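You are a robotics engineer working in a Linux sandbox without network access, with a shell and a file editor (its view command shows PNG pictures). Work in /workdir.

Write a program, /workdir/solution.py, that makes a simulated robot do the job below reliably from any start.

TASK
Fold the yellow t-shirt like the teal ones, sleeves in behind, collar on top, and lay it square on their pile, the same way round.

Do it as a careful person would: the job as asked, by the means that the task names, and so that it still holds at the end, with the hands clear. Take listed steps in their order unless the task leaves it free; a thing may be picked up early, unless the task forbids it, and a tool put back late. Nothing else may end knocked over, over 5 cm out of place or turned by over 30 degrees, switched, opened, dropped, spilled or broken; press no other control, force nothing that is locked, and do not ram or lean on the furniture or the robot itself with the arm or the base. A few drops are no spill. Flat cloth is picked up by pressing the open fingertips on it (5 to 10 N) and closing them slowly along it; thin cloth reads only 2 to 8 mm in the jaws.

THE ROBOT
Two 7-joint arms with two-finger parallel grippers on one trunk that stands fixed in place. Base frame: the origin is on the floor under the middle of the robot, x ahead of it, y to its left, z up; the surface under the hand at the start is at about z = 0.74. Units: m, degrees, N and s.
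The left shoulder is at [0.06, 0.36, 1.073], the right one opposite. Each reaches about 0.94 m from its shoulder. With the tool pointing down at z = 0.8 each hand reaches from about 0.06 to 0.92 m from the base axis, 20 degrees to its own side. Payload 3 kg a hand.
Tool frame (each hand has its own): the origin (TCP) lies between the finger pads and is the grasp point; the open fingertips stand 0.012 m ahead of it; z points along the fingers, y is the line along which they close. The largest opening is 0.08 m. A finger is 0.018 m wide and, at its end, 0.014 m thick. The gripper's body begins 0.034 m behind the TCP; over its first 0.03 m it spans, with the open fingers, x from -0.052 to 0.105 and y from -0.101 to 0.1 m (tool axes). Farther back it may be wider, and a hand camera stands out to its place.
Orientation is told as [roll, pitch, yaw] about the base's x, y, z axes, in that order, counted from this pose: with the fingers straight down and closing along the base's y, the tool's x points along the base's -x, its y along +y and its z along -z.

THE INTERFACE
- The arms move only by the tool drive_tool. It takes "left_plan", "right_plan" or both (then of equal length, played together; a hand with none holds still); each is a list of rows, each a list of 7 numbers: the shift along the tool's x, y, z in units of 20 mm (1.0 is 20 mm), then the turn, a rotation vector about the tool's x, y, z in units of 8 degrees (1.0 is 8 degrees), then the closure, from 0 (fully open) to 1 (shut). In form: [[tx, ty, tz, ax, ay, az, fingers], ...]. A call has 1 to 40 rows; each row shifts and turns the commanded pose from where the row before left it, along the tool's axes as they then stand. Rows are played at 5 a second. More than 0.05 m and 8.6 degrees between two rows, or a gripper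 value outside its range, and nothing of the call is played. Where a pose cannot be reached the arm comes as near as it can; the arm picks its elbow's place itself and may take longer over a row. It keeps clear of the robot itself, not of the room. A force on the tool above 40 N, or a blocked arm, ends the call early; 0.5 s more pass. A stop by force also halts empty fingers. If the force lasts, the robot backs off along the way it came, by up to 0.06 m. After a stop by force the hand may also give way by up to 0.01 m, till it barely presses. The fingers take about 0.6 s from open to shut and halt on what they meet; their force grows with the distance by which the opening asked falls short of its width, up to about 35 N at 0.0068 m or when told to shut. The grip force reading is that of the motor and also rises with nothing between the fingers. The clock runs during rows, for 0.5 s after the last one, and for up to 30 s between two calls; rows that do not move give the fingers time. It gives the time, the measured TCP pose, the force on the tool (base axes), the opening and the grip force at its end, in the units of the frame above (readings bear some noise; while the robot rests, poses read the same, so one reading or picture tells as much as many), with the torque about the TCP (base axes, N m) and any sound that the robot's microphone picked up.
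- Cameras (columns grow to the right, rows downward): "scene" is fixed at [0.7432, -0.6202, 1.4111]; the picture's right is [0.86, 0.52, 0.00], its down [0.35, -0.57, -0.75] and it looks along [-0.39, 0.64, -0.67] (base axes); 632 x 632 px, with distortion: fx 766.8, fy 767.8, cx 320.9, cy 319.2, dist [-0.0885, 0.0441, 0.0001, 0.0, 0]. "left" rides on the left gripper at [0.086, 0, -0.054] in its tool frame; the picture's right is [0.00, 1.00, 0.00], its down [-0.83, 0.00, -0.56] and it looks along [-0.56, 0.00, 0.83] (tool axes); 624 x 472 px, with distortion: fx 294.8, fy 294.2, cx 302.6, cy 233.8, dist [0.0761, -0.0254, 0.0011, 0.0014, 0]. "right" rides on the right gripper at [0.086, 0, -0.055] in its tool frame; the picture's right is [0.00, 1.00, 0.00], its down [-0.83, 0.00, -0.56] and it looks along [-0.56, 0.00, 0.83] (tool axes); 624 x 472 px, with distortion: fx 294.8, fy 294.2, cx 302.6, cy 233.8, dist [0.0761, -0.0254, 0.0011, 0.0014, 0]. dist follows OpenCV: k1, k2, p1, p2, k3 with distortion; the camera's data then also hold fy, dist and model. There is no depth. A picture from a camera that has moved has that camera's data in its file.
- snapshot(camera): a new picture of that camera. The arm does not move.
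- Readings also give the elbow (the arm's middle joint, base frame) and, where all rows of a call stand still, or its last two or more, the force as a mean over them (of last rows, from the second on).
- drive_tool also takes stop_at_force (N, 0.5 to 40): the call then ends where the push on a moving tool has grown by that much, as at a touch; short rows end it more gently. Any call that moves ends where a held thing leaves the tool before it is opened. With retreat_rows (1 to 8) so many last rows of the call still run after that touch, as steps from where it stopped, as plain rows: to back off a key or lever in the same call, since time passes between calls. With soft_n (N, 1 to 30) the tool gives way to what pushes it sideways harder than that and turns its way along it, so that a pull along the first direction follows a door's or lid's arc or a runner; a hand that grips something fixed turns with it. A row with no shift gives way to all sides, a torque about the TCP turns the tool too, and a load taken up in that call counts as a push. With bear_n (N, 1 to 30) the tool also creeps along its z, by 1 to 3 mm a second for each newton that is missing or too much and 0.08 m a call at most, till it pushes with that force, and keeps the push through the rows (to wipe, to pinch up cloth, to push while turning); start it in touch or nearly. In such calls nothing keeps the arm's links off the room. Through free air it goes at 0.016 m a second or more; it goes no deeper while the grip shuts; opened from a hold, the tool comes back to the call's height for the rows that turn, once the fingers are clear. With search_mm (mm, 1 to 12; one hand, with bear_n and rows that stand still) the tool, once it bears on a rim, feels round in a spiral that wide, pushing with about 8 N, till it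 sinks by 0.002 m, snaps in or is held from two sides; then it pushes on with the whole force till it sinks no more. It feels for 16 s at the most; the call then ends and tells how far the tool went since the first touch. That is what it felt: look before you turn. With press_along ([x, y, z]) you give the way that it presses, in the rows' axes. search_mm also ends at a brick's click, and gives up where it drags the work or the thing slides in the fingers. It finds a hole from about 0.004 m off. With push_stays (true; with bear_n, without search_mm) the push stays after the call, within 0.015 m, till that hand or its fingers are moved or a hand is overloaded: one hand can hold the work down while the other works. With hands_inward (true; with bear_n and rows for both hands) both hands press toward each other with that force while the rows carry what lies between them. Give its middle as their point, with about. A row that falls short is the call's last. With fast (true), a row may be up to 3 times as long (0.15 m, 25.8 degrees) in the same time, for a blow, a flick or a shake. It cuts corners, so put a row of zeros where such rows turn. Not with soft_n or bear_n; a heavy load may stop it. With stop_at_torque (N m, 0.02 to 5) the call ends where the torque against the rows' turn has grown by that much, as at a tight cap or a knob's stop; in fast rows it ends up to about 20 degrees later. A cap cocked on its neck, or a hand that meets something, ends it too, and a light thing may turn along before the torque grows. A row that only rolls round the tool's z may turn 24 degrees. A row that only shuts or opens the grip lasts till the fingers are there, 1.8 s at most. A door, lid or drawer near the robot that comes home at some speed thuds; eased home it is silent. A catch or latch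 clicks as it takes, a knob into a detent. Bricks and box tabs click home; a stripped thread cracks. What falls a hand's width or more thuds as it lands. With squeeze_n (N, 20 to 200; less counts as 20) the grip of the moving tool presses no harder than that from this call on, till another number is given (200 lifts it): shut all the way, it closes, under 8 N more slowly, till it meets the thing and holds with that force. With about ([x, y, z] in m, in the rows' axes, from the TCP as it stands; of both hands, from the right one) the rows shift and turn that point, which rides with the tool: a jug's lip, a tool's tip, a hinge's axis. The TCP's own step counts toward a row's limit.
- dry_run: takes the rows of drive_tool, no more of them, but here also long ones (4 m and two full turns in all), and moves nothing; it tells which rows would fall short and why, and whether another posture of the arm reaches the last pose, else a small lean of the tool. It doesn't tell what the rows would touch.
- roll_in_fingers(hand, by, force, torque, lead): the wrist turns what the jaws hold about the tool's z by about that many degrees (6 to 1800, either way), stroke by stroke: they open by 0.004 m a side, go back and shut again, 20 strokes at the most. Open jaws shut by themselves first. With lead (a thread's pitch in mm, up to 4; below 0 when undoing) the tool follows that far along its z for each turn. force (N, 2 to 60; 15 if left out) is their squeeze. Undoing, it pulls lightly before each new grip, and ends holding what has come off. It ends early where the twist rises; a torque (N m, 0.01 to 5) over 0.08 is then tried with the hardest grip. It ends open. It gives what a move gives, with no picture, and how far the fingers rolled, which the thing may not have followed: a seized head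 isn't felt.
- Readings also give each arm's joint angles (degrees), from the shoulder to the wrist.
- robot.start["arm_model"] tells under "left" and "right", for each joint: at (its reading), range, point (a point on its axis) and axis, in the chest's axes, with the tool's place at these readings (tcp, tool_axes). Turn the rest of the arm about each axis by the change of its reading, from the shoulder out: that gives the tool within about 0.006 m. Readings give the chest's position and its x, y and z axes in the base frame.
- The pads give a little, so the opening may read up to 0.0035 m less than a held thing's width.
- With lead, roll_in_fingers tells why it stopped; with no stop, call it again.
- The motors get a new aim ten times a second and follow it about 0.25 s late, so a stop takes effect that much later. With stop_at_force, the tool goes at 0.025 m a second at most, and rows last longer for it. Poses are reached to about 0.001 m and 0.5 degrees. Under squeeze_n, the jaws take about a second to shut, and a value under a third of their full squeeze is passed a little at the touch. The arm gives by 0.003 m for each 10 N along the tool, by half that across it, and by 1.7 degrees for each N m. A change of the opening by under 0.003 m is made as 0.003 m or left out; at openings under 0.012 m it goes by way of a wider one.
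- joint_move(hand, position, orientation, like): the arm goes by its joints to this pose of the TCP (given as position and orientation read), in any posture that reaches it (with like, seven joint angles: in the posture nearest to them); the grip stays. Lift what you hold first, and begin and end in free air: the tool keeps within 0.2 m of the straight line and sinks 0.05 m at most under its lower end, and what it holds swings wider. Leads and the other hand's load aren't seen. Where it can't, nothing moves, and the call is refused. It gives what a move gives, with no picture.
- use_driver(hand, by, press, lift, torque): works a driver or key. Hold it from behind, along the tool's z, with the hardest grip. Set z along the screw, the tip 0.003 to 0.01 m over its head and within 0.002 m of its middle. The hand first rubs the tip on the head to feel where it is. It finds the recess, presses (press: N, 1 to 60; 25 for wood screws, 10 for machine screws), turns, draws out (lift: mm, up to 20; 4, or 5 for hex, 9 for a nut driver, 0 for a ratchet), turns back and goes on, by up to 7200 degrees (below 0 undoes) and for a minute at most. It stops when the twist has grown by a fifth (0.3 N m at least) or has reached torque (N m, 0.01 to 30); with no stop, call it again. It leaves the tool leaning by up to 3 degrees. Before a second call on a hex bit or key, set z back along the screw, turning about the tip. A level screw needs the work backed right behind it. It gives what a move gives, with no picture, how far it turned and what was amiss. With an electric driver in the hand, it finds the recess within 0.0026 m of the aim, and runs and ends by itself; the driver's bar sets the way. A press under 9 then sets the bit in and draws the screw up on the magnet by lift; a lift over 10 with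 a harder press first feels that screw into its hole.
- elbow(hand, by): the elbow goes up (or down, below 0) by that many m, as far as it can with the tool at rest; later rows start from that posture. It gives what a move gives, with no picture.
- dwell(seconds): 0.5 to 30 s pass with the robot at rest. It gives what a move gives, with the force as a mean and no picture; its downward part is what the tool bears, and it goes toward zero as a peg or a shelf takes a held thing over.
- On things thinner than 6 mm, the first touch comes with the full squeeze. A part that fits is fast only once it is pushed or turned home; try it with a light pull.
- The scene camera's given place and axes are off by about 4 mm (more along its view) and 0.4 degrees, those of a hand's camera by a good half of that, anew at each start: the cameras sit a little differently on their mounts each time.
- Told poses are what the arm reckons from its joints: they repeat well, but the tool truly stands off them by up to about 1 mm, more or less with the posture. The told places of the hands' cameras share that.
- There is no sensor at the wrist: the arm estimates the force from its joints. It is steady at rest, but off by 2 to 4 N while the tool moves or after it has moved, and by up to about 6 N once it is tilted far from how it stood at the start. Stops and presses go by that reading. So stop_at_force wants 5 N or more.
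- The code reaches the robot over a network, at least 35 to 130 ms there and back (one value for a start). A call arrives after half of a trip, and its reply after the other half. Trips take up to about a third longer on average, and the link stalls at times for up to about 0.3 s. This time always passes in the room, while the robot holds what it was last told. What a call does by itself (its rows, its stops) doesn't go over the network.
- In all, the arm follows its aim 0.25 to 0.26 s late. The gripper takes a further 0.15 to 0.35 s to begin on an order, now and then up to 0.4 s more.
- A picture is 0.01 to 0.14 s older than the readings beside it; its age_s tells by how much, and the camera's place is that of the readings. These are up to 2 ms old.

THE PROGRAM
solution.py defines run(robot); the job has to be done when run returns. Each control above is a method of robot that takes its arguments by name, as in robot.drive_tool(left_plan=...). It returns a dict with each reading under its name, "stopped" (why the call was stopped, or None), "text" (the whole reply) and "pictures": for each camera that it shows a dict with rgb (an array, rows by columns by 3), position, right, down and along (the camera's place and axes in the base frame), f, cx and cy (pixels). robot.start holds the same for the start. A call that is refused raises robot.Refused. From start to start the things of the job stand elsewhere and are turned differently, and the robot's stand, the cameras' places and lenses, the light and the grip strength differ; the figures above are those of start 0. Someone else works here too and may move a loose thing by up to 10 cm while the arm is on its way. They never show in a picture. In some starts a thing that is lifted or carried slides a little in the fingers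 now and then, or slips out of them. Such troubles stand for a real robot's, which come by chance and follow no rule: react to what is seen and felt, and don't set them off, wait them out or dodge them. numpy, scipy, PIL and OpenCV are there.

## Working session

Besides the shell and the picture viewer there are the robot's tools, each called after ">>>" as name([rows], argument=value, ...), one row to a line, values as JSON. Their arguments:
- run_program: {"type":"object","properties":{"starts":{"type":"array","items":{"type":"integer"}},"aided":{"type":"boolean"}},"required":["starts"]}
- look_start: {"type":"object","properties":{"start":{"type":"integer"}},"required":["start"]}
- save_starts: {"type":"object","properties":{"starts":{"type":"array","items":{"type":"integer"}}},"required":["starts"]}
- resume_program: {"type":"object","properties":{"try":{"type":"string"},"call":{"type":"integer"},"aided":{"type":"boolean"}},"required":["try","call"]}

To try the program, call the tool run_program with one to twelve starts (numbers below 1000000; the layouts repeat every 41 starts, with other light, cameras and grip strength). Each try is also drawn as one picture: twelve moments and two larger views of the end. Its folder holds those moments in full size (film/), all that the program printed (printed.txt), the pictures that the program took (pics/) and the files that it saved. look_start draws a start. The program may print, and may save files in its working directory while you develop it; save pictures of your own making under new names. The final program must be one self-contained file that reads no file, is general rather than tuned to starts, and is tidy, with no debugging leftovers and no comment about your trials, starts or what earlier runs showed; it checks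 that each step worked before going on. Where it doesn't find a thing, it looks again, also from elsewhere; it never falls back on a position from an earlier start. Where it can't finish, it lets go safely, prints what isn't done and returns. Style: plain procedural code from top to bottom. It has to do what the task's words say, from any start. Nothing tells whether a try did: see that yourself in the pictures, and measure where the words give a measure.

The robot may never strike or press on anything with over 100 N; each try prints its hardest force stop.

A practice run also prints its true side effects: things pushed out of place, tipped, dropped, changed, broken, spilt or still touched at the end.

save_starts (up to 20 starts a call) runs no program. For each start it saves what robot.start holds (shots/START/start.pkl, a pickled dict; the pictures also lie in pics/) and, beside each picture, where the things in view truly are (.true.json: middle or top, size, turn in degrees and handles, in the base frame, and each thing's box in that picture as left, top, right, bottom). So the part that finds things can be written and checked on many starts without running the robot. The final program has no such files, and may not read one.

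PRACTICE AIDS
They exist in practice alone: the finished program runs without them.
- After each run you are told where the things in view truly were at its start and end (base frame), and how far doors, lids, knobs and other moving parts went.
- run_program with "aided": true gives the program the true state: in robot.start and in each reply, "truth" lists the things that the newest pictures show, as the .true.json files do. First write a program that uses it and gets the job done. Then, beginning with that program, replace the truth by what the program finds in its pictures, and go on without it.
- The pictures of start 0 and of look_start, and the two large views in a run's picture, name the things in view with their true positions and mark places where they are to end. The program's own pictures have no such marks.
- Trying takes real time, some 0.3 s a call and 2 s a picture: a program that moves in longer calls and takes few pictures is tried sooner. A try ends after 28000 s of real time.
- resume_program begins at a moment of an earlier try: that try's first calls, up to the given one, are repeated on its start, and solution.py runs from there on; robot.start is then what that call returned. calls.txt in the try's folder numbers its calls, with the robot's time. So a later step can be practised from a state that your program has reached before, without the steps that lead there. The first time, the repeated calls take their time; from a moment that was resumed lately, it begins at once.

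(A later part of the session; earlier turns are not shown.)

```bash
cd /workdir && cat dev/p1_base.py dev/p2_see.py
```

```text
"""Open out a crumpled t-shirt, fold it like those on the pile and lay it on top of them."""
import cv2
import numpy as np
from scipy import ndimage
from scipy.optimize import least_squares
from scipy.spatial.transform import Rotation

HANDS = ("left", "right")
SIDE = {"left": 1, "right": -1}
SHOULDER = {hand: np.array([0.06, 0.36 * SIDE[hand], 1.073]) for hand in HANDS}
TABLE_Z = 0.74
PILE_Z = 0.782
TOUCH = 0.015        # height of the TCP over a surface when the fingertips press cloth on it
PRESS = 7.5          # N, for pinching cloth up
TWO_LAYERS = 0.0027  # the least that the jaws read on so many layers of cloth
FOUR_LAYERS = 0.0045
LOADED_LEAN = 20     # degrees, for pushing the pile with the shirt on it
# The corners of the gripper's body and of its camera, in the tool frame.
BODY = np.array([(x, y, -0.036) for x in (-0.025, 0.025) for y in (-0.102, 0.102)] +
                [(0.106, y, z) for y in (-0.02, 0.02) for z in (-0.036, -0.08)] +
                [(-0.052, y, -0.06) for y in (-0.102, 0.102)])

# The map of the table: rows run toward the robot, columns toward its right.
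CELL = 0.002
MAP_X, MAP_Y = np.meshgrid(np.arange(1.16, 0.12, -CELL), np.arange(0.75, -1.0, -CELL), indexing="ij")

state = {}           # the robot, its last readings and the closures last ordered
room = {}            # the table's edges, the pile and the place to work in


# ---------------------------------------------------------------- geometry

def unit(v):
    v = np.asarray(v, float)
    return v / max(np.linalg.norm(v), 1e-9)


def heading(v):
    return np.degrees(np.arctan2(v[1], v[0]))


def direction(degrees):
    return np.array([np.cos(np.radians(degrees)), np.sin(np.radians(degrees))])


def left_of(v):
    return np.array([-v[1], v[0]])


def wrapped(degrees):
    return (degrees + 180) % 360 - 180


def axes(roll, pitch, yaw):
    return Rotation.from_euler("xyz", [roll, pitch, yaw], degrees=True).as_matrix() @ np.diag([-1.0, 1, -1])


# A stance is (x, y, z, yaw, lean_x, lean_y): the tool points down, is turned by yaw and is then
# tipped so that its fingers point toward the lean, by as many degrees as the lean is long.

def stance(xy, z, yaw, lean=(0, 0)):
    return np.array([*xy, z, yaw, *lean], float)


def stance_axes(s):
    return Rotation.from_rotvec([s[5], -s[4], 0], degrees=True).as_matrix() @ axes(0, 0, s[3])


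def easy_yaw(hand, xy):
    """The yaw at which the wrist stands in the middle of its range."""
    return heading(xy - SHOULDER[hand][:2]) - 45 * SIDE[hand]


def yaw_for(hand, xy, closing, turn=0.0):
    """The yaw at which the fingers close along this line and the wrist has most room for a later turn."""
    middle = easy_yaw(hand, xy) - turn / 2
    return middle + (heading(closing) - middle) % 180 - 90


def stance_of(hand):
    place = np.array(state["reading"][hand + "_position"])
    tool = axes(*state["reading"][hand + "_orientation"])
    lean = unit(tool[:2, 2]) * np.degrees(np.arccos(np.clip(-tool[2, 2], -1, 1)))
    upright = Rotation.from_rotvec([-lean[1], lean[0], 0], degrees=True).as_matrix() @ tool
    middle = easy_yaw(hand, place[:2])
    return stance(place[:2], place[2], middle + wrapped(heading(-upright[:, 0]) - middle), lean)


def strain(hand, s):
    """By how much the wrist is too far from the shoulder or too near it, the wall or the shelf on the wall."""
    tool = stance_axes(s)
    along = tool[:, 2]
    back = SHOULDER[hand] - (s[:3] - 0.207 * along)
    span = np.linalg.norm(back - 0.088 * unit(back - (back @ along) * along))
    top = s[:3] - 0.25 * along
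    shelf = min(top[2] - 1.35, top[0] - room["far"] + 0.39)
    wall = s[0] + (BODY @ tool[0]).max() - room["far"] + 0.02
    return max(0.0, span - 0.703, 0.232 - span, shelf, wall)


def within_reach(hand, s):
    """The stance, leant from or toward the shoulder no more than the arm needs, with the body clear of the table."""
    if strain(hand, s) > 0:
        out = s[:2] - SHOULDER[hand][:2]
        leans = range(0, 76, 3) if np.linalg.norm(out) > 0.4 else range(0, -40, -3)
        s = min((s + np.r_[0, 0, 0, 0, unit(out) * lean] for lean in leans), key=lambda t: strain(hand, t))
    return raised(s, max(0.0, TABLE_Z + 0.012 - s[2] - (BODY @ stance_axes(s)[2]).min()))


# ---------------------------------------------------------------- moving

def drive(plans, **options):
    reply = state["robot"].drive_tool(**{hand + "_plan": rows for hand, rows in plans.items()}, **options)
    state["reading"] = reply
    for hand, rows in plans.items():
        state["closure"][hand] = rows[-1][6]
    if "out of reach" in reply["text"]:
        raise RuntimeError("a hand fell short")
    if reply["stopped"] and "as was asked" not in reply["stopped"]:
        raise RuntimeError(reply["stopped"])


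def plan_rows(ways, step, turn):
    """Rows that take the hands through their lists of stances together."""
    count = len(next(iter(ways.values())))
    aimed = {hand: stance_of(hand) for hand in ways}
    poses = {hand: [(s[:3], stance_axes(s))] for hand, s in aimed.items()}
    for k in range(count):
        changes = [ways[hand][k] - aimed[hand] for hand in ways]
        parts = int(np.ceil(max(max(np.linalg.norm(c[:3]) / step, np.linalg.norm(c[3:]) / turn, 1) for c in changes)))
        for hand in ways:
            for s in np.linspace(aimed[hand], ways[hand][k], parts + 1)[1:]:
                s = within_reach(hand, s)
                poses[hand].append((s[:3], stance_axes(s)))
            aimed[hand] = ways[hand][k]
    plans = {hand: [] for hand in ways}
    for k in range(1, len(next(iter(poses.values())))):
        turns = {hand: Rotation.from_matrix(poses[hand][k - 1][1].T @ poses[hand][k][1]).as_rotvec(degrees=True)
                 for hand in ways}
        parts = int(max(np.linalg.norm(t) for t in turns.values()) / (1.06 * turn)) + 1
        for hand in ways:
            place, tool = poses[hand][k - 1]
            for _ in range(parts):
                shift = tool.T @ (poses[hand][k][0] - place) / parts
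                plans[hand].append(np.r_[shift / 0.02, turns[hand] / parts / 8, state["closure"][hand]].tolist())
                tool = tool @ Rotation.from_rotvec(turns[hand] / parts, degrees=True).as_matrix()
    return plans


def move(ways, step=0.048, **options):
    """Take each hand through its stances, provided that the robot finds all of the way in reach."""
    plans = plan_rows(ways, step, 20 if options.get("fast") else 8)
    for first in range(0, len(next(iter(plans.values()))), 40):
        part = {hand: rows[first:first + 40] for hand, rows in plans.items()}
        verdict = state["robot"].dry_run(**{hand + "_plan": rows for hand, rows in part.items()})["text"]
        if "fall short" in verdict and not (len(ways) == 2 and "other arm" in verdict):
            raise RuntimeError(verdict)
        drive(part, **options)


def hurry(ways):
    move(ways, step=0.095, fast=True)


def round_each_other(starts, goals):
    """Ways for both hands on which the line between them turns evenly, so that they keep their distance."""
    gaps = [ends["left"][:2] - ends["right"][:2] for ends in (starts, goals)]
    angles = [wrapped(heading(gap) - 90) + 90 for gap in gaps]
    ways = {hand: [] for hand in HANDS}
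    for t in np.linspace(0, 1, int(abs(angles[1] - angles[0]) / 35) + 2)[1:]:
        half = direction(np.interp(t, [0, 1], angles)) * np.interp(t, [0, 1], np.linalg.norm(gaps, axis=1)) / 2
        between = {hand: (1 - t) * starts[hand] + t * goals[hand] for hand in HANDS}
        middle = (between["left"][:2] + between["right"][:2]) / 2
        for hand in HANDS:
            ways[hand].append(np.r_[middle + SIDE[hand] * half, between[hand][2:]])
    return ways


def raised(s, by):
    return s + np.array([0, 0, by, 0, 0, 0])


def shifted(s, by, rise=0.0, lean=(0, 0)):
    return s + np.r_[by, rise, 0, lean]


def closure_for(opening):
    return float(1 - opening / 0.08)


# ---------------------------------------------------------------- seeing

def pixels_of(picture, x, y, z):
    """Where points of the base frame lie in a picture; far outside it for those that it cannot show."""
    offset = np.stack(np.broadcast_arrays(x, y, z), -1) - picture["position"]
    depth = np.maximum(offset @ picture["along"], 1e-3)
    a, b = offset @ picture["right"] / depth, offset @ picture["down"] / depth
    k1, k2, p1, p2, k3 = picture.get("dist", np.zeros(5))
    r = np.minimum(a * a + b * b, 2.2)
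    scale = 1 + r * (k1 + r * (k2 + r * k3))
    column = (a * scale + 2 * p1 * a * b + p2 * (r + 2 * a * a)) * picture["f"] + picture["cx"]
    row = (b * scale + p1 * (r + 2 * b * b) + 2 * p2 * a * b) * picture.get("fy", picture["f"]) + picture["cy"]
    return np.where(r < 2.2, column, -99).astype("f"), np.where(r < 2.2, row, -99).astype("f")


def read_colours(picture):
    """Add masks of the colours that matter to a hand camera's picture, and one of what the fingers leave free."""
    logs = np.log(cv2.GaussianBlur(picture["rgb"].astype("f"), (0, 0), 0.7) + 4)
    green, blue = logs[..., 1] - logs[..., 0], logs[..., 2] - logs[..., 1]
    woody = (green < -0.19) & (blue < -0.25) & (1.1 * green - blue < 0.25)
    lit = logs[..., 0] > np.percentile(logs[..., 0], 85) - 0.65
    if woody.mean() > 0.08:      # the wood's own colour tells the camera's colour cast
        green, blue = green - np.median(green[woody]) - 0.27, blue - np.median(blue[woody]) - 0.37
    yellow = (1.1 * green - blue > 0.31) & (blue < -0.38)
    pink = (green - blue < -0.17) & (blue > -0.2) | (picture["rgb"][..., ::2].min(-1) > 242)
    teal = green > 0.3
    rows, columns = np.indices(green.shape)
    aside = np.abs(columns - picture["cx"])
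    fingers = (rows > 296) & (aside > 88) & (aside < 185 + 1.2 * (rows - 296)) & (rows < 340 + 0.8 * aside)
    return dict(picture, light=logs[..., 1], shirt=yellow | pink, pink=pink, teal=teal,
                wood=(green < -0.16) & (blue < -0.2) & lit & ~yellow, free=~fingers)


def snapshot(hand):
    return read_colours(state["robot"].snapshot(camera=hand)["pictures"][hand])


def largest(mask):
    labels, count = ndimage.label(mask)
    return labels == 1 + np.argmax(np.bincount(labels.ravel())[1:]) if count else mask


def on_map(pictures, kind, z):
    """The cells at height z that have this colour in all pictures that show them."""
    votes, views = np.zeros(MAP_X.shape), np.zeros(MAP_X.shape)
    for picture in pictures:
        where = pixels_of(picture, MAP_X, MAP_Y, z)
        shown = cv2.remap(picture["free"].astype("u1"), *where, cv2.INTER_NEAREST)
        votes += cv2.remap(picture[kind].astype("f"), *where, cv2.INTER_LINEAR) * shown
        views += shown
    return votes > np.maximum(views - 0.8, 0.5)


def patch(pictures, kind, z, within=True):
    """The largest patch of a colour on the map, without its holes."""
    mask = (on_map(pictures, kind, z) & within).astype("u1")
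    brush = cv2.getStructuringElement(cv2.MORPH_CROSS, (3, 3))
    mask = cv2.morphologyEx(cv2.morphologyEx(mask, cv2.MORPH_CLOSE, brush, iterations=2), cv2.MORPH_OPEN, brush)
    return ndimage.binary_fill_holes(largest(mask > 0))


def points_of(mask):
    return np.c_[MAP_X[mask], MAP_Y[mask]]


def sample(grid, points):
    points = np.asarray(points)
    cells = [(MAP_X[0, 0] - points[..., 0]) / CELL, (MAP_Y[0, 0] - points[..., 1]) / CELL]
    return ndimage.map_coordinates(grid, cells, order=1, mode="nearest", output=float)


def outside_distance(mask):
    """For each cell how far it lies outside the patch; below zero inside it."""
    outer, inner = (cv2.distanceTransform(m.astype("u1"), cv2.DIST_L2, 5) for m in (~mask, mask))
    return cv2.GaussianBlur((outer - inner + mask - 0.5) * CELL, (0, 0), 1)


def outline(mask):
    cells = max(cv2.findContours(mask.astype("u1"), cv2.RETR_EXTERNAL, cv2.CHAIN_APPROX_NONE)[0], key=len)[:, 0]
    return points_of((cells[:, 1], cells[:, 0]))


def tips_of(mask):
    """The corners of a patch: their place, the way they point and their index on its outline."""
    rim = outline(mask)
    i, j = np.mgrid[-18:19, -18:19]
    disc = (i * i + j * j <= 18 * 18) / (np.pi * 18 * 18)
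    share, along, across = (sample(cv2.filter2D(mask.astype("f"), -1, w), rim) for w in (disc, disc * i, disc * j))
    share = ndimage.gaussian_filter1d(share, 1.5, mode="wrap")
    corners = np.flatnonzero((share == ndimage.minimum_filter1d(share, 25, mode="wrap")) & (share < 0.41))
    return [{"at": rim[k], "out": unit([along[k], across[k]]), "angle": 360 * share[k], "index": k} for k in corners]


def box_of(mask, forward):
    """The rectangle that fits a patch, as middle, forward axis (the one nearest to forward), length and width."""
    rim = outline(mask)
    angle = cv2.minAreaRect(rim.astype("f"))[2]
    angle = heading(forward) + (angle - heading(forward) + 45) % 90 - 45

    def gaps(box):
        a, b = rim @ direction(box[0]), rim @ left_of(direction(box[0]))
        return np.max([box[1] - a, a - box[2], box[3] - b, b - box[4]], axis=0)

    a, b = rim @ direction(angle), rim @ left_of(direction(angle))
    box = least_squares(gaps, [angle, a.min(), a.max(), b.min(), b.max()], loss="cauchy", f_scale=0.002,
                        x_scale=[300, 1, 1, 1, 1]).x
    up = direction(box[0])
    box[2] = np.percentile(rim @ up, 98)
    return {"middle": up * (box[1] + box[2]) / 2 + left_of(up) * (box[3] + box[4]) / 2, "up": up,
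            "length": box[2] - box[1], "width": box[4] - box[3]}


# Half of the flat t-shirt's outline, as (distance from the hem, distance from the middle line).
SIDE_SEAM = np.array([(0.05, 0.155), (0.22, 0.157)])
SHOULDER_LINE = np.array([(0.393, 0.130), (0.420, 0.062), (0.429, 0.048), (0.415, 0.025), (0.412, 0.0)])
HEM_WIDTH = 0.31
SHIRT_LENGTH = 0.428
PRINT_AT = np.array([0.262, 0.0])
PACKET_Z = PILE_Z + 0.016      # the height of the folded shirt's rim on the pile


def find_table(pictures):
    wood = patch(pictures, "wood", TABLE_Z)
    if area_of(wood) < 0.25:
        return None
    xs, ys = np.ma.array(MAP_X, mask=~wood), np.ma.array(MAP_Y, mask=~wood)
    return {"near": np.percentile(xs.min(0).compressed(), 30), "far": np.percentile(xs.max(0).compressed(), 75),
            "left": np.percentile(ys.max(1).compressed(), 90)}


def area_of(mask):
    return mask.sum() * CELL ** 2


def find_pile(pictures):
    """The bare pile's rectangle; its forward axis points from the print to the collar."""
    teal = patch(pictures, "teal", PILE_Z - 0.01)
    if area_of(teal) < 0.012:
        return None
    hull = cv2.convexHull(cv2.findNonZero(teal.astype("u1")))
    mask = cv2.fillConvexPoly(np.zeros(teal.shape, "u1"), hull, 1) > 0
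    emblem = largest(ndimage.binary_opening(mask & ~on_map(pictures, "teal", PILE_Z - 0.01), iterations=5))
    if area_of(emblem) < 0.002:
        return None
    return box_of(mask, points_of(mask).mean(0) - points_of(emblem).mean(0))


def find_loaded_pile(pictures):
    """The pile's rectangle, told by the folded shirt that covers it."""
    packet = patch(pictures, "shirt", PACKET_Z)
    if area_of(packet) < 0.02:
        return None
    box = box_of(packet, room["pile"]["up"])
    return dict(room["pile"], middle=box["middle"], up=box["up"])


def find_print(pictures, shirt, z):
    """The middle of the print on the shirt's chest, if most of it shows."""
    emblem = patch(pictures, "pink", z, shirt)
    return points_of(emblem).mean(0) if area_of(emblem) > 0.006 else None


def stitching(pictures, start, end, inward):
    """How clearly a dark line runs along the edge from start to end, a little way inside it."""
    along = np.linspace(0.12, 0.88, 7 * 30)[:, None, None]
    spots = start + along * (end - start) + np.arange(-0.02, 0.07, 0.001)[:, None] * inward
    best = 0.0
    for picture in pictures:
        where = pixels_of(picture, spots[..., 0], spots[..., 1], TABLE_Z + 0.006)
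        light = cv2.remap(picture["light"], *where, cv2.INTER_CUBIC)
        cloth = cv2.remap(picture["shirt"].astype("u1"), *where, cv2.INTER_NEAREST)
        depth = np.cumsum(cloth, axis=1)
        light = ndimage.gaussian_filter(light, (7, 0.8))
        dip = np.minimum(np.roll(light, 5, 1), np.roll(light, -5, 1)) - light
        best = max(best, np.median(np.where((depth > 13) & (depth < 30), dip, 0).max(1)))
    return best


def find_hem(pictures, mask, in_front):
    """The stitched edge between two corners: the one that faces the robot if in_front, else one that does not."""
    rim, tips, found = outline(mask), tips_of(mask), []
    for a in tips:
        for b in tips:
            length = np.linalg.norm(b["at"] - a["at"])
            edge = np.roll(rim, -a["index"], 0)[:(b["index"] - a["index"]) % len(rim)]
            if not 0.65 * HEM_WIDTH < length < 1.06 * HEM_WIDTH:
                continue
            inward = left_of(unit(b["at"] - a["at"]))
            inward *= np.sign((rim.mean(0) - a["at"]) @ inward)
            if (np.abs((edge - a["at"]) @ inward).max() < 0.03 and ((rim - a["at"]) @ inward).max() > 0.25 and
                    (inward[0] > 0.5) == in_front):
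                found.append({"ends": (a, b), "inward": inward, "stitch": stitching(pictures, a["at"], b["at"], inward)})
    least = 0 if in_front else 0.045
    return max((hem for hem in found if hem["stitch"] >= least), key=lambda hem: hem["stitch"], default=None)


def both_halves(line, count):
    steps = np.r_[0, np.cumsum(np.linalg.norm(np.diff(line, axis=0), axis=1))]
    half = np.column_stack([np.interp(np.linspace(0, steps[-1], count), steps, line[:, k]) for k in (0, 1)])
    return np.r_[half, half * [1, -1]]


def placed(frame, local):
    """Points given along and across a shirt, in the base frame."""
    return frame["origin"] + np.asarray(local) @ np.array([frame["up"], left_of(frame["up"])])


def local_of(frame, points):
    return (points - frame["origin"]) @ np.array([frame["up"], left_of(frame["up"])]).T


def frame_of(box):
    return {"origin": box["middle"], "up": box["up"]}


def corners_of(box):
    """Far left, far right, near right and near left."""
    return placed(frame_of(box), np.array([(1, 1), (1, -1), (-1, -1), (-1, 1)]) * [box["length"], box["width"]] / 2)


def beyond(box, points):
    """How far points lie outside a rectangle; below zero inside it."""
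    return (np.abs(local_of(frame_of(box), points)) - [box["length"] / 2, box["width"] / 2]).max(-1)


def fit_flat(mask, folded=0):
    """Fit the flat outline, less its folded side, to a shirt that lies with its collar away from the robot."""
    field = outside_distance(mask)
    model = np.r_[both_halves(SIDE_SEAM, 12), both_halves(SHOULDER_LINE, 20)]
    model = model[folded * model[:, 1] < 0.08]
    cloth = points_of(mask)

    def gaps(p):
        return sample(field, placed({"origin": p[:2], "up": direction(p[2])}, model))

    fits = []
    for angle in (-12, 0, 12):
        up = direction(angle)
        origin = cloth.mean(0) + up * ((cloth @ up).max() - cloth.mean(0) @ up - SHIRT_LENGTH)
        fits.append(least_squares(gaps, [*origin, angle], loss="soft_l1", f_scale=0.005, x_scale=[1, 1, 300]))
    best = min(fits, key=lambda fit: fit.cost)
    return {"origin": best.x[:2], "up": direction(best.x[2]), "gaps": np.abs(best.fun)}


def edge_at(frame, mask, along, side, spread=0.012):
    """How far the cloth reaches from the middle line to one side, at this distance from the hem."""
    cloth = local_of(frame, points_of(mask))
    reach = [side * cloth[np.abs(cloth[:, 0] - v) < CELL, 1] for v in np.linspace(along - spread, along + spread, 7)]
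    return float(np.median([r.max() if len(r) else 0.0 for r in reach]))


def hem_at(frame, mask, across, spread=0.012):
    """Where the cloth begins at the hem end, at this distance from the middle line."""
    cloth = local_of(frame, points_of(mask))
    ends = [cloth[np.abs(cloth[:, 1] - u) < CELL, 0] for u in np.linspace(across - spread, across + spread, 7)]
    return float(np.median([e.min() if len(e) else SHIRT_LENGTH for e in ends]))
```

```bash
cd /workdir && cat dev/p3_hands.py dev/p4_job.py
```

```text
# ---------------------------------------------------------------- looking

def pictures_from(goals):
    """Both hands open, go up to these stances and take a picture each."""
    state["closure"] = {hand: 0.0 for hand in HANDS}
    starts = {hand: raised(stance_of(hand), max(0.0, 0.9 - stance_of(hand)[2])) for hand in HANDS}
    ways = round_each_other(starts, goals)
    hurry({hand: [starts[hand]] + ways[hand] for hand in HANDS})
    return [snapshot(hand) for hand in HANDS]


def survey():
    """Find the table's edges and the pile."""
    for x, y in ((0.38, 0.0), (0.45, -0.15), (0.35, 0.2)):
        pictures = pictures_from({"left": stance((x - 0.02, y + 0.15), 1.15, 0, (-15, 0)),
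                                  "right": stance((x + 0.02, y - 0.42), 1.15, 0)})
        table, pile = find_table(pictures), find_pile(pictures)
        if table and pile:
            room.update(table, pile=pile)
            return
    raise RuntimeError("the table with the pile is not in sight")


def look():
    """Look down at the shirt; gives the pictures and the shirt's patch."""
    for y in (room["middle"], -0.3, 0.3):
        pictures = pictures_from({hand: stance((room["near"] + 0.13, y + 0.17 * SIDE[hand]), 1.17, 0, (-8, 0))
                                  for hand in HANDS})
        shirt = patch(pictures, "shirt", TABLE_Z + 0.006)
        if area_of(shirt) > 0.01:
            return pictures, shirt
    raise RuntimeError("the yellow t-shirt is not in sight")


def view_pile(height=1.02):
    """A picture from over the place where the pile is expected."""
    pile, shoulder = room["pile"], SHOULDER["right"][:2]
    out = pile["middle"] + 0.065 * pile["up"] - shoulder
    spot = shoulder + unit(out) * min(np.linalg.norm(out), 0.7)
    goals = {"left": parked("left"), "right": stance(spot, height, heading(pile["up"]), -18 * pile["up"])}
    state["closure"] = {hand: 0.0 for hand in HANDS}
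    hurry({hand: [raised(stance_of(hand), max(0.0, 0.92 - stance_of(hand)[2])), goals[hand]] for hand in HANDS})
    return [snapshot("right")]


def look_at_pile(find):
    """Measure the pile from straight above it, following it if it is not where it was expected."""
    for _ in range(4):
        expected = room["pile"]["middle"]
        pile = find(view_pile()) or find(view_pile(1.14))
        if pile is None:
            survey()
            continue
        room["pile"] = pile
        if np.linalg.norm(pile["middle"] - expected) < 0.035:
            return pile
    raise RuntimeError("the pile cannot be measured")


# ---------------------------------------------------------------- handling cloth

def parked(hand):
    return stance((0.38, 0.5 * SIDE[hand]), 1.12, 0)


def other_hand(hand):
    return HANDS[hand == "left"]


def touching(hand, xy, yaw, lean=0, thickness=0.0, play=0):
    """The stance in which both fingertips touch the cloth. If the arm needs it, the tool leans across the
    closing line, and turns by up to play."""
    options = sorted(((turn, other) for turn in range(-play, play + 1, 10) for other in range(-39, 19, 3)),
                     key=lambda option: 1.5 * abs(option[0]) + abs(option[1] - lean))
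    stances = [stance(xy, TABLE_Z + thickness + TOUCH, yaw + turn, other * direction(yaw + turn))
               for turn, other in options]
    best = min(stances, key=lambda s: strain(hand, s) + strain(hand, raised(s, 0.03)))
    if strain(hand, best) > 0.008:
        raise RuntimeError("the cloth lies out of the %s hand's reach" % hand)
    return best


def holds(hand, thickness=0.0007):
    return state["closure"][hand] == 1 and thickness < state["reading"][hand + "_width"] < 0.025


def check_hold(hands, thickness=0.0007):
    for hand in hands:
        if not holds(hand, thickness):
            raise RuntimeError("the %s hand has not got the cloth" % hand)


def pinch(goals, opening, inward=None, feel_from=0.0):
    """Press the open fingertips on the cloth and close them; the finger on the inward side, if any, stays put."""
    for hand in goals:
        state["closure"][hand] = closure_for(opening)
    above = {hand: raised(s, 0.08 + feel_from) for hand, s in goals.items()}
    if len(goals) == 2:
        ways = round_each_other({hand: stance_of(hand) for hand in HANDS}, above)
    else:
        ways = {hand: [s] for hand, s in above.items()}
    hurry({hand: ways[hand] + [raised(s, -0.05), raised(s, -0.074)] for hand, s in above.items()})
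    if feel_from:
        move({hand: [s] for hand, s in goals.items()}, stop_at_force=6)
    closures = np.linspace(closure_for(opening), 1, int(opening / 0.0049) + 1).tolist()
    plans = {}
    for hand, s in goals.items():
        travel = np.sign(stance_axes(s)[:2, 1] @ inward[hand]) * opening / 2 if inward else 0.0
        creep = float(travel / 0.02 / (len(closures) - 1))
        plans[hand] = ([[0, 0, 0, 0, 0, 0, closures[0]]] * 6 +
                       [[0, creep, 0, 0, 0, 0, closure] for closure in closures[1:]] +
                       [[0, 0, 0, 0, 0, 0, 1.0]] * 2)
    drive(plans, bear_n=PRESS)
    check_hold(goals)


def carry(ways, **options):
    move(ways, **options)
    check_hold(ways)


def let_go(hands, opening=0.035):
    closure = closure_for(opening)
    drive({hand: [[0, 0, 0, 0, 0, 0, closure], [0, 0, -1, 0, 0, 0, closure], [0, 0, -1.5, 0, 0, 0, closure]]
           for hand in hands})


# ---------------------------------------------------------------- spreading the shirt out

def pinch_tip(hand, shirt, tip, turn, under=0.0):
    """Pinch across a tip, with both fingertips on cloth; gives the yaw that the hand has after a later turn."""
    across = left_of(tip["out"])
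    line = tip["at"] - 0.02 * tip["out"] + np.arange(-0.035, 0.035, 0.001)[:, None] * across
    cloth = line[(sample(shirt.astype("f"), line) > 0.5) | (np.arange(len(line)) == 35)]
    spot, opening = cloth.mean(0), np.clip(len(cloth) * 0.001 - 0.012, 0.018, 0.04)
    goal = touching(hand, spot, yaw_for(hand, spot, across, turn), thickness=under + 0.003, play=40)
    pinch({hand: goal}, opening, feel_from=0.02)
    return goal[3] + turn


def trail_aside(hand):
    """Hang the shirt from this hand and trail it to the hand's side, so that its lowest corner lies farthest off."""
    x, yaw = room["front"] + 0.1, -90 * SIDE[hand]
    right = max(room["middle"] - 0.29, corners_of(room["pile"])[:, 1].max() + 0.07)
    begin, end = (right, min(right + 0.5, room["left"] - 0.07))[::SIDE[hand]]
    lifted = raised(stance_of(hand), max(0.0, 0.95 - stance_of(hand)[2]))
    carry({hand: [lifted] + [stance((x, begin), 1.28, yaw)] * V["pause"] +
           [stance((x, y), z, yaw) for y, z in ((begin, 1.2), (end - 0.08 * SIDE[hand], 0.86), (end, 0.82))]})


def open_out(shirt, toward):
    """Take the shirt by the tip that lies farthest that way, then by the corner that hangs lowest from it; hold it
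    taut between the two and lay it down, trailing it toward the robot."""
    free = [tip for tip in tips_of(shirt) if beyond(room["pile"], tip["at"]) > 0.04 and
            room["near"] < tip["at"][0] < min(room["far"] - 0.1, 0.82) and tip["at"][1] < room["left"]]
    tip = max(free, key=lambda tip: tip["at"] @ toward, default={"at": points_of(shirt).mean(0), "out": direction(90)})
    reach = {hand: np.linalg.norm(tip["at"] - SHOULDER[hand][:2]) for hand in HANDS}
    first = "right" if reach["right"] < max(0.87, reach["left"]) else "left"
    second = other_hand(first)
    hurry({second: [parked(second)]})
    under = PILE_Z - TABLE_Z if beyond(room["pile"], tip["at"]) < 0.04 else 0.0
    turn = SIDE[first] * (100 - (SIDE[first] * heading(tip["out"]) + 10) % 360)
    pinch_tip(first, shirt, tip, turn if V["turn"] else 0, under)
    trail_aside(first)
    held = stance_of(first)[:2]
    state["closure"][second] = 0.0
    hurry({second: [stance(held + (0.04, 0.42 * SIDE[second]), 1.04, 0, (-20, 0))]})
    pictures = [snapshot(second)]
    keep("line", pictures, held)
    line = patch(pictures, "shirt", TABLE_Z + 0.008)
    tips = tips_of(line) if area_of(line) > 0.005 else []
    if not tips:
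        raise RuntimeError("the trailing end is not in sight")
    end = max(tips, key=lambda tip: np.linalg.norm(tip["at"] - held))
    yaws = {first: -90 * SIDE[first],
            second: pinch_tip(second, line, end, wrapped(90 * SIDE[second] - heading(end["out"])))}
    x, y = room["front"] + 0.02, max(0.0, corners_of(room["pile"])[:, 1].max() + 0.27)
    half = hang_up(x + 0.2, y, 1.1, yaws, 0.225)
    carry(through([pair(x + out, y, half, z, yaws) for out, z in ((0.32, 1.09), (0.3, 1.03), (0.05, 0.8), (0, 0.775))]))
    let_go(HANDS)


def set_down():
    """After a mishap: free both hands without letting the shirt fall."""
    aloft = [hand for hand in HANDS if holds(hand) and stance_of(hand)[2] > PILE_Z + 0.06][:1]
    free = [hand for hand in HANDS if hand not in aloft]
    drive({hand: [[0, 0, -0.4, 0, 0, 0, state["closure"][hand]]] for hand in free})
    let_go(free, 0.055)
    for hand in aloft:
        away = shifted(stance_of(free[0]), (0, 0.1 * SIDE[free[0]]), 0.03)
        hurry({free[0]: [away, parked(free[0])]})
        trail_aside(hand)
        let_go([hand])


def pair(x, y, half, z, yaws):
    return {hand: stance((x, y + half * SIDE[hand]), z, yaws[hand]) for hand in HANDS}


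def through(pairs):
    return {hand: [p[hand] for p in pairs] for hand in HANDS}


def hang_up(x, y, z, yaws, widest):
    """Lift what both hands hold and draw it just taut; gives half the distance between the hands."""
    starts = {hand: raised(stance_of(hand), 0.06) for hand in HANDS}
    half = min(np.linalg.norm((starts["left"] - starts["right"])[:2]) / 2 - 0.005, widest - 0.01)
    ways = round_each_other(starts, pair(x, y, half, z, yaws))
    carry({hand: [starts[hand]] + ways[hand] for hand in HANDS})
    carry(through([pair(x, y, widest, z, yaws)]), stop_at_force=5)
    return np.linalg.norm((stance_of("left") - stance_of("right"))[:2]) / 2 - 0.004


def lay_by_hem(hem):
    """Hold the shirt up by the corners of its hem and lay it down with the collar away from the robot."""
    corners = dict(zip(HANDS, sorted((end["at"] for end in hem["ends"]), key=lambda at: -at[1])))
    along = unit(corners["left"] - corners["right"])
    turn = 90 - heading(along)
    turns_over = left_of(along) @ hem["inward"] > 0
    goals, inward, hanging, lying = {}, {}, {}, {}
    for hand in HANDS:
        inward[hand] = unit(hem["inward"] - SIDE[hand] * along)
        spot, extra = corners[hand] + 0.016 * inward[hand], -90 * SIDE[hand] * turns_over
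        goals[hand] = touching(hand, spot, yaw_for(hand, spot, inward[hand], turn + extra), play=30)
        hanging[hand] = goals[hand][3] + turn + extra / 2
        lying[hand] = goals[hand][3] + turn + extra
    pinch(goals, 0.03, inward)
    x, y = room["front"], room["middle"]
    half = hang_up(x + 0.22, y, 1.2, hanging, 0.144)
    if V["shake"]:
        dx, dz = V["shake"]
        carry(through([pair(x + 0.22 + dx * k, y, half - 0.004, 1.24 + dz * k, hanging) for k in (0, 1, -1, 1, -1, 1, -1, 1, -1, 0)]),
              step=0.145, fast=True)
    peek()
    out = min(0.48, room["far"] - 0.08 - x, 0.06 + np.sqrt(0.9 ** 2 - (0.36 + y - half) ** 2) - x)
    carry(through([pair(x + out, y, half, 1.2, hanging), pair(x + out - 0.01, y, half, 1.14, hanging),
                   pair(x + 0.05, y, half, 0.8, lying), pair(x, y, half, V["drop"], lying)]))
    let_go(HANDS)


def pull_sleeves(shirt):
    """Take both sleeves and draw them apart, so that the chest lies flat and the seams at its edges."""
    rim, goals, inward = outline(shirt), {}, {}
    for hand in HANDS:
        reach = rim @ (0.25, SIDE[hand])
        inward[hand] = np.array([0.0, -SIDE[hand]])
        spot = rim[reach > reach.max() - 0.008].mean(0) + 0.016 * inward[hand]
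        goals[hand] = touching(hand, spot, 0, thickness=0.003)
    pinch(goals, 0.03, inward)
    middle = (goals["left"] + goals["right"]) / 2
    middle[1] = (middle[1] + room["middle"]) / 2
    half = (goals["left"] - goals["right"])[1] / 2 - 0.015

    def apart(half, rise):
        return {hand: shifted(middle, (0.012, SIDE[hand] * half), rise) for hand in HANDS}

    carry(through([apart(half, 0.06)]))
    carry(through([apart(min(half + 0.05, 0.235), 0.06)]), stop_at_force=5)
    half = (stance_of("left") - stance_of("right"))[1] / 2
    carry(through([apart(half - 0.008, 0.01)]), step=0.02)
    let_go(HANDS)
```

```bash
cd /workdir && cat dev/p5_fold.py
```

```text
# ---------------------------------------------------------------- folding

def tuck_side(shirt, frame, side, line):
    """Lift the shirt along a crease, so that side and sleeve hang from it, and lay it down on top of them."""
    far_hand, near_hand = HANDS[::side]
    out, yaw = side * left_of(frame["up"]), heading(frame["up"])
    low = placed(frame, (hem_at(frame, shirt, side * line) + 0.035, side * line))
    low += frame["up"] * max(0.0, room["near"] + 0.018 - low[0])
    high = placed(frame, (0.385, side * line))
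    reach = np.linalg.norm(high - SHOULDER[far_hand][:2])
    high -= frame["up"] * max(0.0, reach - 0.865)
    goals = {far_hand: touching(far_hand, high, yaw - 180 * side * (reach > 0.82)),
             near_hand: touching(near_hand, low, yaw)}
    pinch(goals, 0.045)
    check_hold(HANDS, TWO_LAYERS)
    way = [(0.03, 0.04, 0), (0.12, 0.15, 0), (0.15, 0.15, 0), (0.15, 0.15, 0), (0.15, 0.15, 0),
           (0.09, 0.12, 0), (0.015, 0.045, 8), (0.0, 0.012, 12)]
    taut = {far_hand: frame["up"] * V["taut"] / 3, near_hand: -frame["up"] * V["taut"] * 2 / 3}
    carry({hand: [shifted(goals[hand], taut[hand] - out * inward, rise, -out * lean) for inward, rise, lean in way]
           for hand in HANDS}, step=0.03)
    let_go(HANDS)
    move({near_hand: [shifted(stance_of(near_hand), -0.12 * out, 0.03)]})


def edge_fault(frame, shirt, side, half):
    """How far a folded edge strays from where it should run."""
    return max(abs(edge_at(frame, shirt, along, side) - half) for along in np.linspace(0.04, 0.37, 8))


def flat_frame(shirt, emblem, folded, half):
    """The shirt's frame, if it lies flat and face up, with this side (or none) folded under."""
    if emblem is None:
        return None
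    frame = fit_flat(shirt, folded)
    faults = [frame["gaps"].mean() / 0.007, frame["gaps"].max() / 0.026,
              np.abs(local_of(frame, emblem) - PRINT_AT).max() / 0.013,
              max(abs(hem_at(frame, shirt, across)) for across in (-0.07, 0, 0.07)) / 0.03,
              edge_fault(frame, shirt, folded, half) / 0.016 / V["slack"] if folded else 0]
    log("flat", folded, np.array(faults), local_of(frame, emblem))
    return frame if max(faults) < 1 else None


def strip_frame(shirt, emblem, half):
    """The shirt's frame, if it lies face up with both sides folded under."""
    if emblem is None:
        return None
    strip = box_of(shirt, (1, 0))
    frame = {"origin": strip["middle"] + strip["up"] * (strip["length"] / 2 - SHIRT_LENGTH), "up": strip["up"]}
    faults = [abs(strip["length"] - SHIRT_LENGTH) / 0.04, np.abs(local_of(frame, emblem) - PRINT_AT).max() / 0.018,
              edge_fault(frame, shirt, 1, half) / 0.014, edge_fault(frame, shirt, -1, half) / 0.014]
    log("strip", np.array(faults), strip["width"])
    return frame if max(faults) < V["slack"] else None


def make_strip():
    """Work the shirt, by what each look shows, until it is a strip as wide as the pile."""
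    half, done, mishaps = room["pile"]["width"] / 2 + 0.002, [], 0
    for _ in range(24):
        pictures, shirt = look()
        emblem = find_print(pictures, shirt, TABLE_Z + 0.008)
        if strip_frame(shirt, emblem, half):
            return
        flat, half_done = (flat_frame(shirt, emblem, folded, half) for folded in (0, 1))
        face_up = area_of(patch(pictures, "pink", TABLE_Z, shirt)) > 0.002
        hem = find_hem(pictures, shirt, "hem" in done)
        last = done[-1] if done and mishaps < 3 else None
        log("area", area_of(shirt), emblem, hem and hem["stitch"], done)
        try:
            if last == "hem" and face_up and area_of(shirt) > 0.1:
                pull_sleeves(shirt)
                done.append("sleeves")
            elif last and (half_done or flat):
                tuck_side(shirt, half_done or flat, -1 if half_done else 1, half - 0.008)
                done.append("tuck")
            elif hem and (last == "open" or last in ("hem", "sleeves") and face_up and done.count("hem") < 2):
                lay_by_hem(hem)
                done.append("hem")
            else:
                # The shirt turns over if the right hand takes the left end of its hem.
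                open_out(shirt, (-1, -1 if face_up else 1) if "hem" in done else (1, 0) if done else (0, 1))
                done = ["open"]
            mishaps = 0
        except RuntimeError as trouble:
            log("trouble", trouble)
            mishaps += 1
            if any(holds(hand) and stance_of(hand)[2] > 0.8 for hand in HANDS):
                done = []
            set_down()
    raise RuntimeError("the shirt would not lie flat with its sleeves folded in")


def fold_onto_pile(shirt, frame, pile):
    """Lift the strip at both ends of its cross crease, so that it doubles, and trail it onto the pile."""
    length, opening = pile["length"] + 0.008, 0.055
    along = SHIRT_LENGTH - length
    goals = {}
    for hand in HANDS:
        across = SIDE[hand] * (edge_at(frame, shirt, along, SIDE[hand]) - 0.016)
        goals[hand] = touching(hand, placed(frame, (along, across)), heading(frame["up"]) - 90 * SIDE[hand], 6, 0.003)
    pinch(goals, opening)
    check_hold(HANDS, FOUR_LAYERS)
    half = np.linalg.norm((goals["left"] - goals["right"])[:2]) / 2
    hang, up = length - opening / 2, pile["up"]
    end = pile["middle"] + up * (length / 2 - hang)

    def over_pile(out, height):
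        return {hand: stance(end + up * out + SIDE[hand] * half * left_of(up), PILE_Z + TOUCH + height,
                             heading(up) - 90 * SIDE[hand], -6 * SIDE[hand] * left_of(up)) for hand in HANDS}

    lifted = {hand: raised(stance_of(hand), hang + 0.08) for hand in HANDS}
    carry(through([lifted, over_pile(hang + 0.03, hang + 0.03)]), step=0.03)
    peek()
    carry(through([over_pile(hang + 0.03, hang - 0.015), over_pile(hang - 0.04, hang - 0.04), over_pile(0.025, 0.04),
                   over_pile(0, 0.012)]), step=0.025)
    let_go(HANDS, 0.05)


def lies_neatly(pile):
    """Whether the folded shirt covers the pile edge to edge, with its print on top and in the middle."""
    pictures = view_pile()
    packet = patch(pictures, "shirt", PACKET_Z)
    emblem = find_print(pictures, packet, PACKET_Z + 0.01)
    if emblem is None:
        return False
    box = box_of(packet, pile["up"])
    bare = ndimage.binary_opening(on_map(pictures, "teal", PILE_Z), iterations=2)
    faults = [abs(box["length"] - pile["length"] - 0.007) / 0.02, abs(box["width"] - pile["width"] - 0.006) / 0.02,
              np.abs(local_of(frame_of(pile), corners_of(box)) - local_of(frame_of(pile), corners_of(pile))).max() / 0.025,
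              beyond(box, outline(packet)).max() / 0.015, abs(local_of(frame_of(box), emblem)[1]) / 0.02,
              outside_distance(packet)[bare].max(initial=0) / 0.045]
    log("packet", np.array(faults), box, local_of(frame_of(pile), box["middle"]), heading(box["up"]) - heading(pile["up"]))
    keep("packet", pictures, pile)
    return max(faults) < 1


# ---------------------------------------------------------------- sliding the pile

def push_stances(pile, shift, lean):
    """Where the right hand begins and ends a push, with its open fingertips at the foot of the pile's side."""
    sides = [(pile["up"] * sign, pile["length"]) for sign in (1, -1)]
    sides += [(left_of(pile["up"]) * sign, pile["width"]) for sign in (1, -1)]
    way, size = max(sides, key=lambda side: side[0] @ shift)
    ahead = way @ shift
    shift = way * ahead + left_of(way) * np.clip(left_of(way) @ shift, -0.2 * ahead, 0.2 * ahead)
    touch = pile["middle"] - way * (size / 2 + 0.015)
    at = stance(touch, TABLE_Z + V["clear"] + 0.012 + 0.00012 * lean, yaw_for("right", touch + shift / 2, left_of(way)), lean * way)
    return shifted(at, -0.03 * way), shifted(at, shift), shift


def push_pile(shift, lean):
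    """Slide the pile by about this much; the hand leans back so that its body stays off what lies on top."""
    begin, end, shift = push_stances(room["pile"], shift, lean)
    hurry({"right": [raised(begin, 0.15), raised(begin, 0.07)]})
    move({"right": [begin]}, stop_at_force=9)
    if stance_of("right")[2] < begin[2] + 0.004:
        move({"right": [end]}, step=0.018)
        move({"right": [shifted(end, -0.03 * unit(shift), 0.003), shifted(end, -0.035 * unit(shift), 0.1)]})
        room["pile"] = dict(room["pile"], middle=room["pile"]["middle"] + shift)


def slide_pile(stops, find, lean):
    for stop in stops:
        for _ in range(4):
            if np.linalg.norm(stop - room["pile"]["middle"]) < 0.02:
                break
            push_pile(stop - room["pile"]["middle"], lean)
            look_at_pile(find)
        if np.linalg.norm(stop - room["pile"]["middle"]) > 0.035:
            raise RuntimeError("the pile would not slide")


def way_into_reach(pile, limit):
    """The pile's place and the stops on its shortest way to where both hands can work over it, right of limit."""
    def cost(shifts):
        moved, faults = pile, []
        for shift in shifts:
            pushes = push_stances(moved, shift, 0)[:2]
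            moved = dict(moved, middle=moved["middle"] + shift)
            pushes += push_stances(moved, -shift, LOADED_LEAN)[:2]
            faults += [3 * strain("right", s) for s in pushes] + [room["near"] + 0.015 - corners_of(moved)[:, 0].min()]
        corners = corners_of(moved)
        far_left, near_left = np.linalg.norm(corners[[0, 3]] - SHOULDER["left"][:2], axis=1)
        faults += [far_left - 0.87, near_left - 0.78, 0.3 - np.linalg.norm(corners[2] - SHOULDER["right"][:2]),
                   corners[:, 0].max() + 0.115 - room["far"], 0.1 * (corners[:, 1].max() + 0.14),
                   3 * (corners[:, 1].max() - limit)]
        return sum(0.1 + np.linalg.norm(shift) for shift in shifts) + 30 * np.maximum(faults, 0).sum()

    backs = [[]] + [[-pile["up"] * by] for by in (-0.12, -0.06, *np.arange(0.04, 0.23, 0.03))]
    asides = [[]] + [[left_of(pile["up"]) * by] for by in np.arange(0.04, 0.5, 0.02)]
    shifts = min((order for back in backs for aside in asides for order in (back + aside, aside + back)), key=cost)
    return list(np.cumsum([pile["middle"]] + shifts, axis=0))


# ---------------------------------------------------------------- the job

def choose_workplace():
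    """Keep the flat shirt clear of the pile, and the strip clear of where the pile will be slid to."""
    pile = look_at_pile(find_pile)
    edge = corners_of(pile)[:, 1].max()
    nearer = way_into_reach(pile, 0.0)[-1][1] - pile["middle"][1]
    room["middle"] = max(0.0, edge + 0.27, edge + nearer + 0.135)
    room["front"] = max(room["near"] + 0.035, 0.34)


def fold_and_stack(way_back):
    """Fold the shirt onto the pile; way_back is kept up to date with the stops that lead the pile home."""
    last = None
    for _ in range(4):
        if not way_back:
            choose_workplace()
            make_strip()
            stops = way_into_reach(look_at_pile(find_pile), room["middle"] - 0.125)
            way_back += stops[-2::-1]
            slide_pile(stops[1:], find_pile, 0)
        pile = room["pile"]
        pictures, shirt = look()
        frame = strip_frame(shirt, find_print(pictures, shirt, TABLE_Z + 0.008), pile["width"] / 2 + 0.002)
        try:
            if frame:
                fold_onto_pile(shirt, frame, pile)
                if lies_neatly(pile) or V["accept"]:
                    return
            raise KeyboardInterrupt
        except RuntimeError as trouble:
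            log("trouble", trouble)
            if not set_down():
                continue
        look_at_pile(find_pile)
        slide_pile(way_back, find_pile, 0)
        way_back.clear()
        last = "line"
    raise RuntimeError("the shirt does not lie neatly on the pile")


def run(robot):
    state.update(robot=robot, reading=robot.start, closure={hand: 0.0 for hand in HANDS})
    room.update(far=0.83)
    way_back = []
    try:
        survey()
        fold_and_stack(way_back)
        slide_pile(way_back, find_loaded_pile, LOADED_LEAN)
        lies_neatly(room["pile"])
        hurry({"right": [parked("right")]})
        peek()
    except (RuntimeError, robot.Refused) as trouble:
        print("Not done:", trouble)
        set_down()
```

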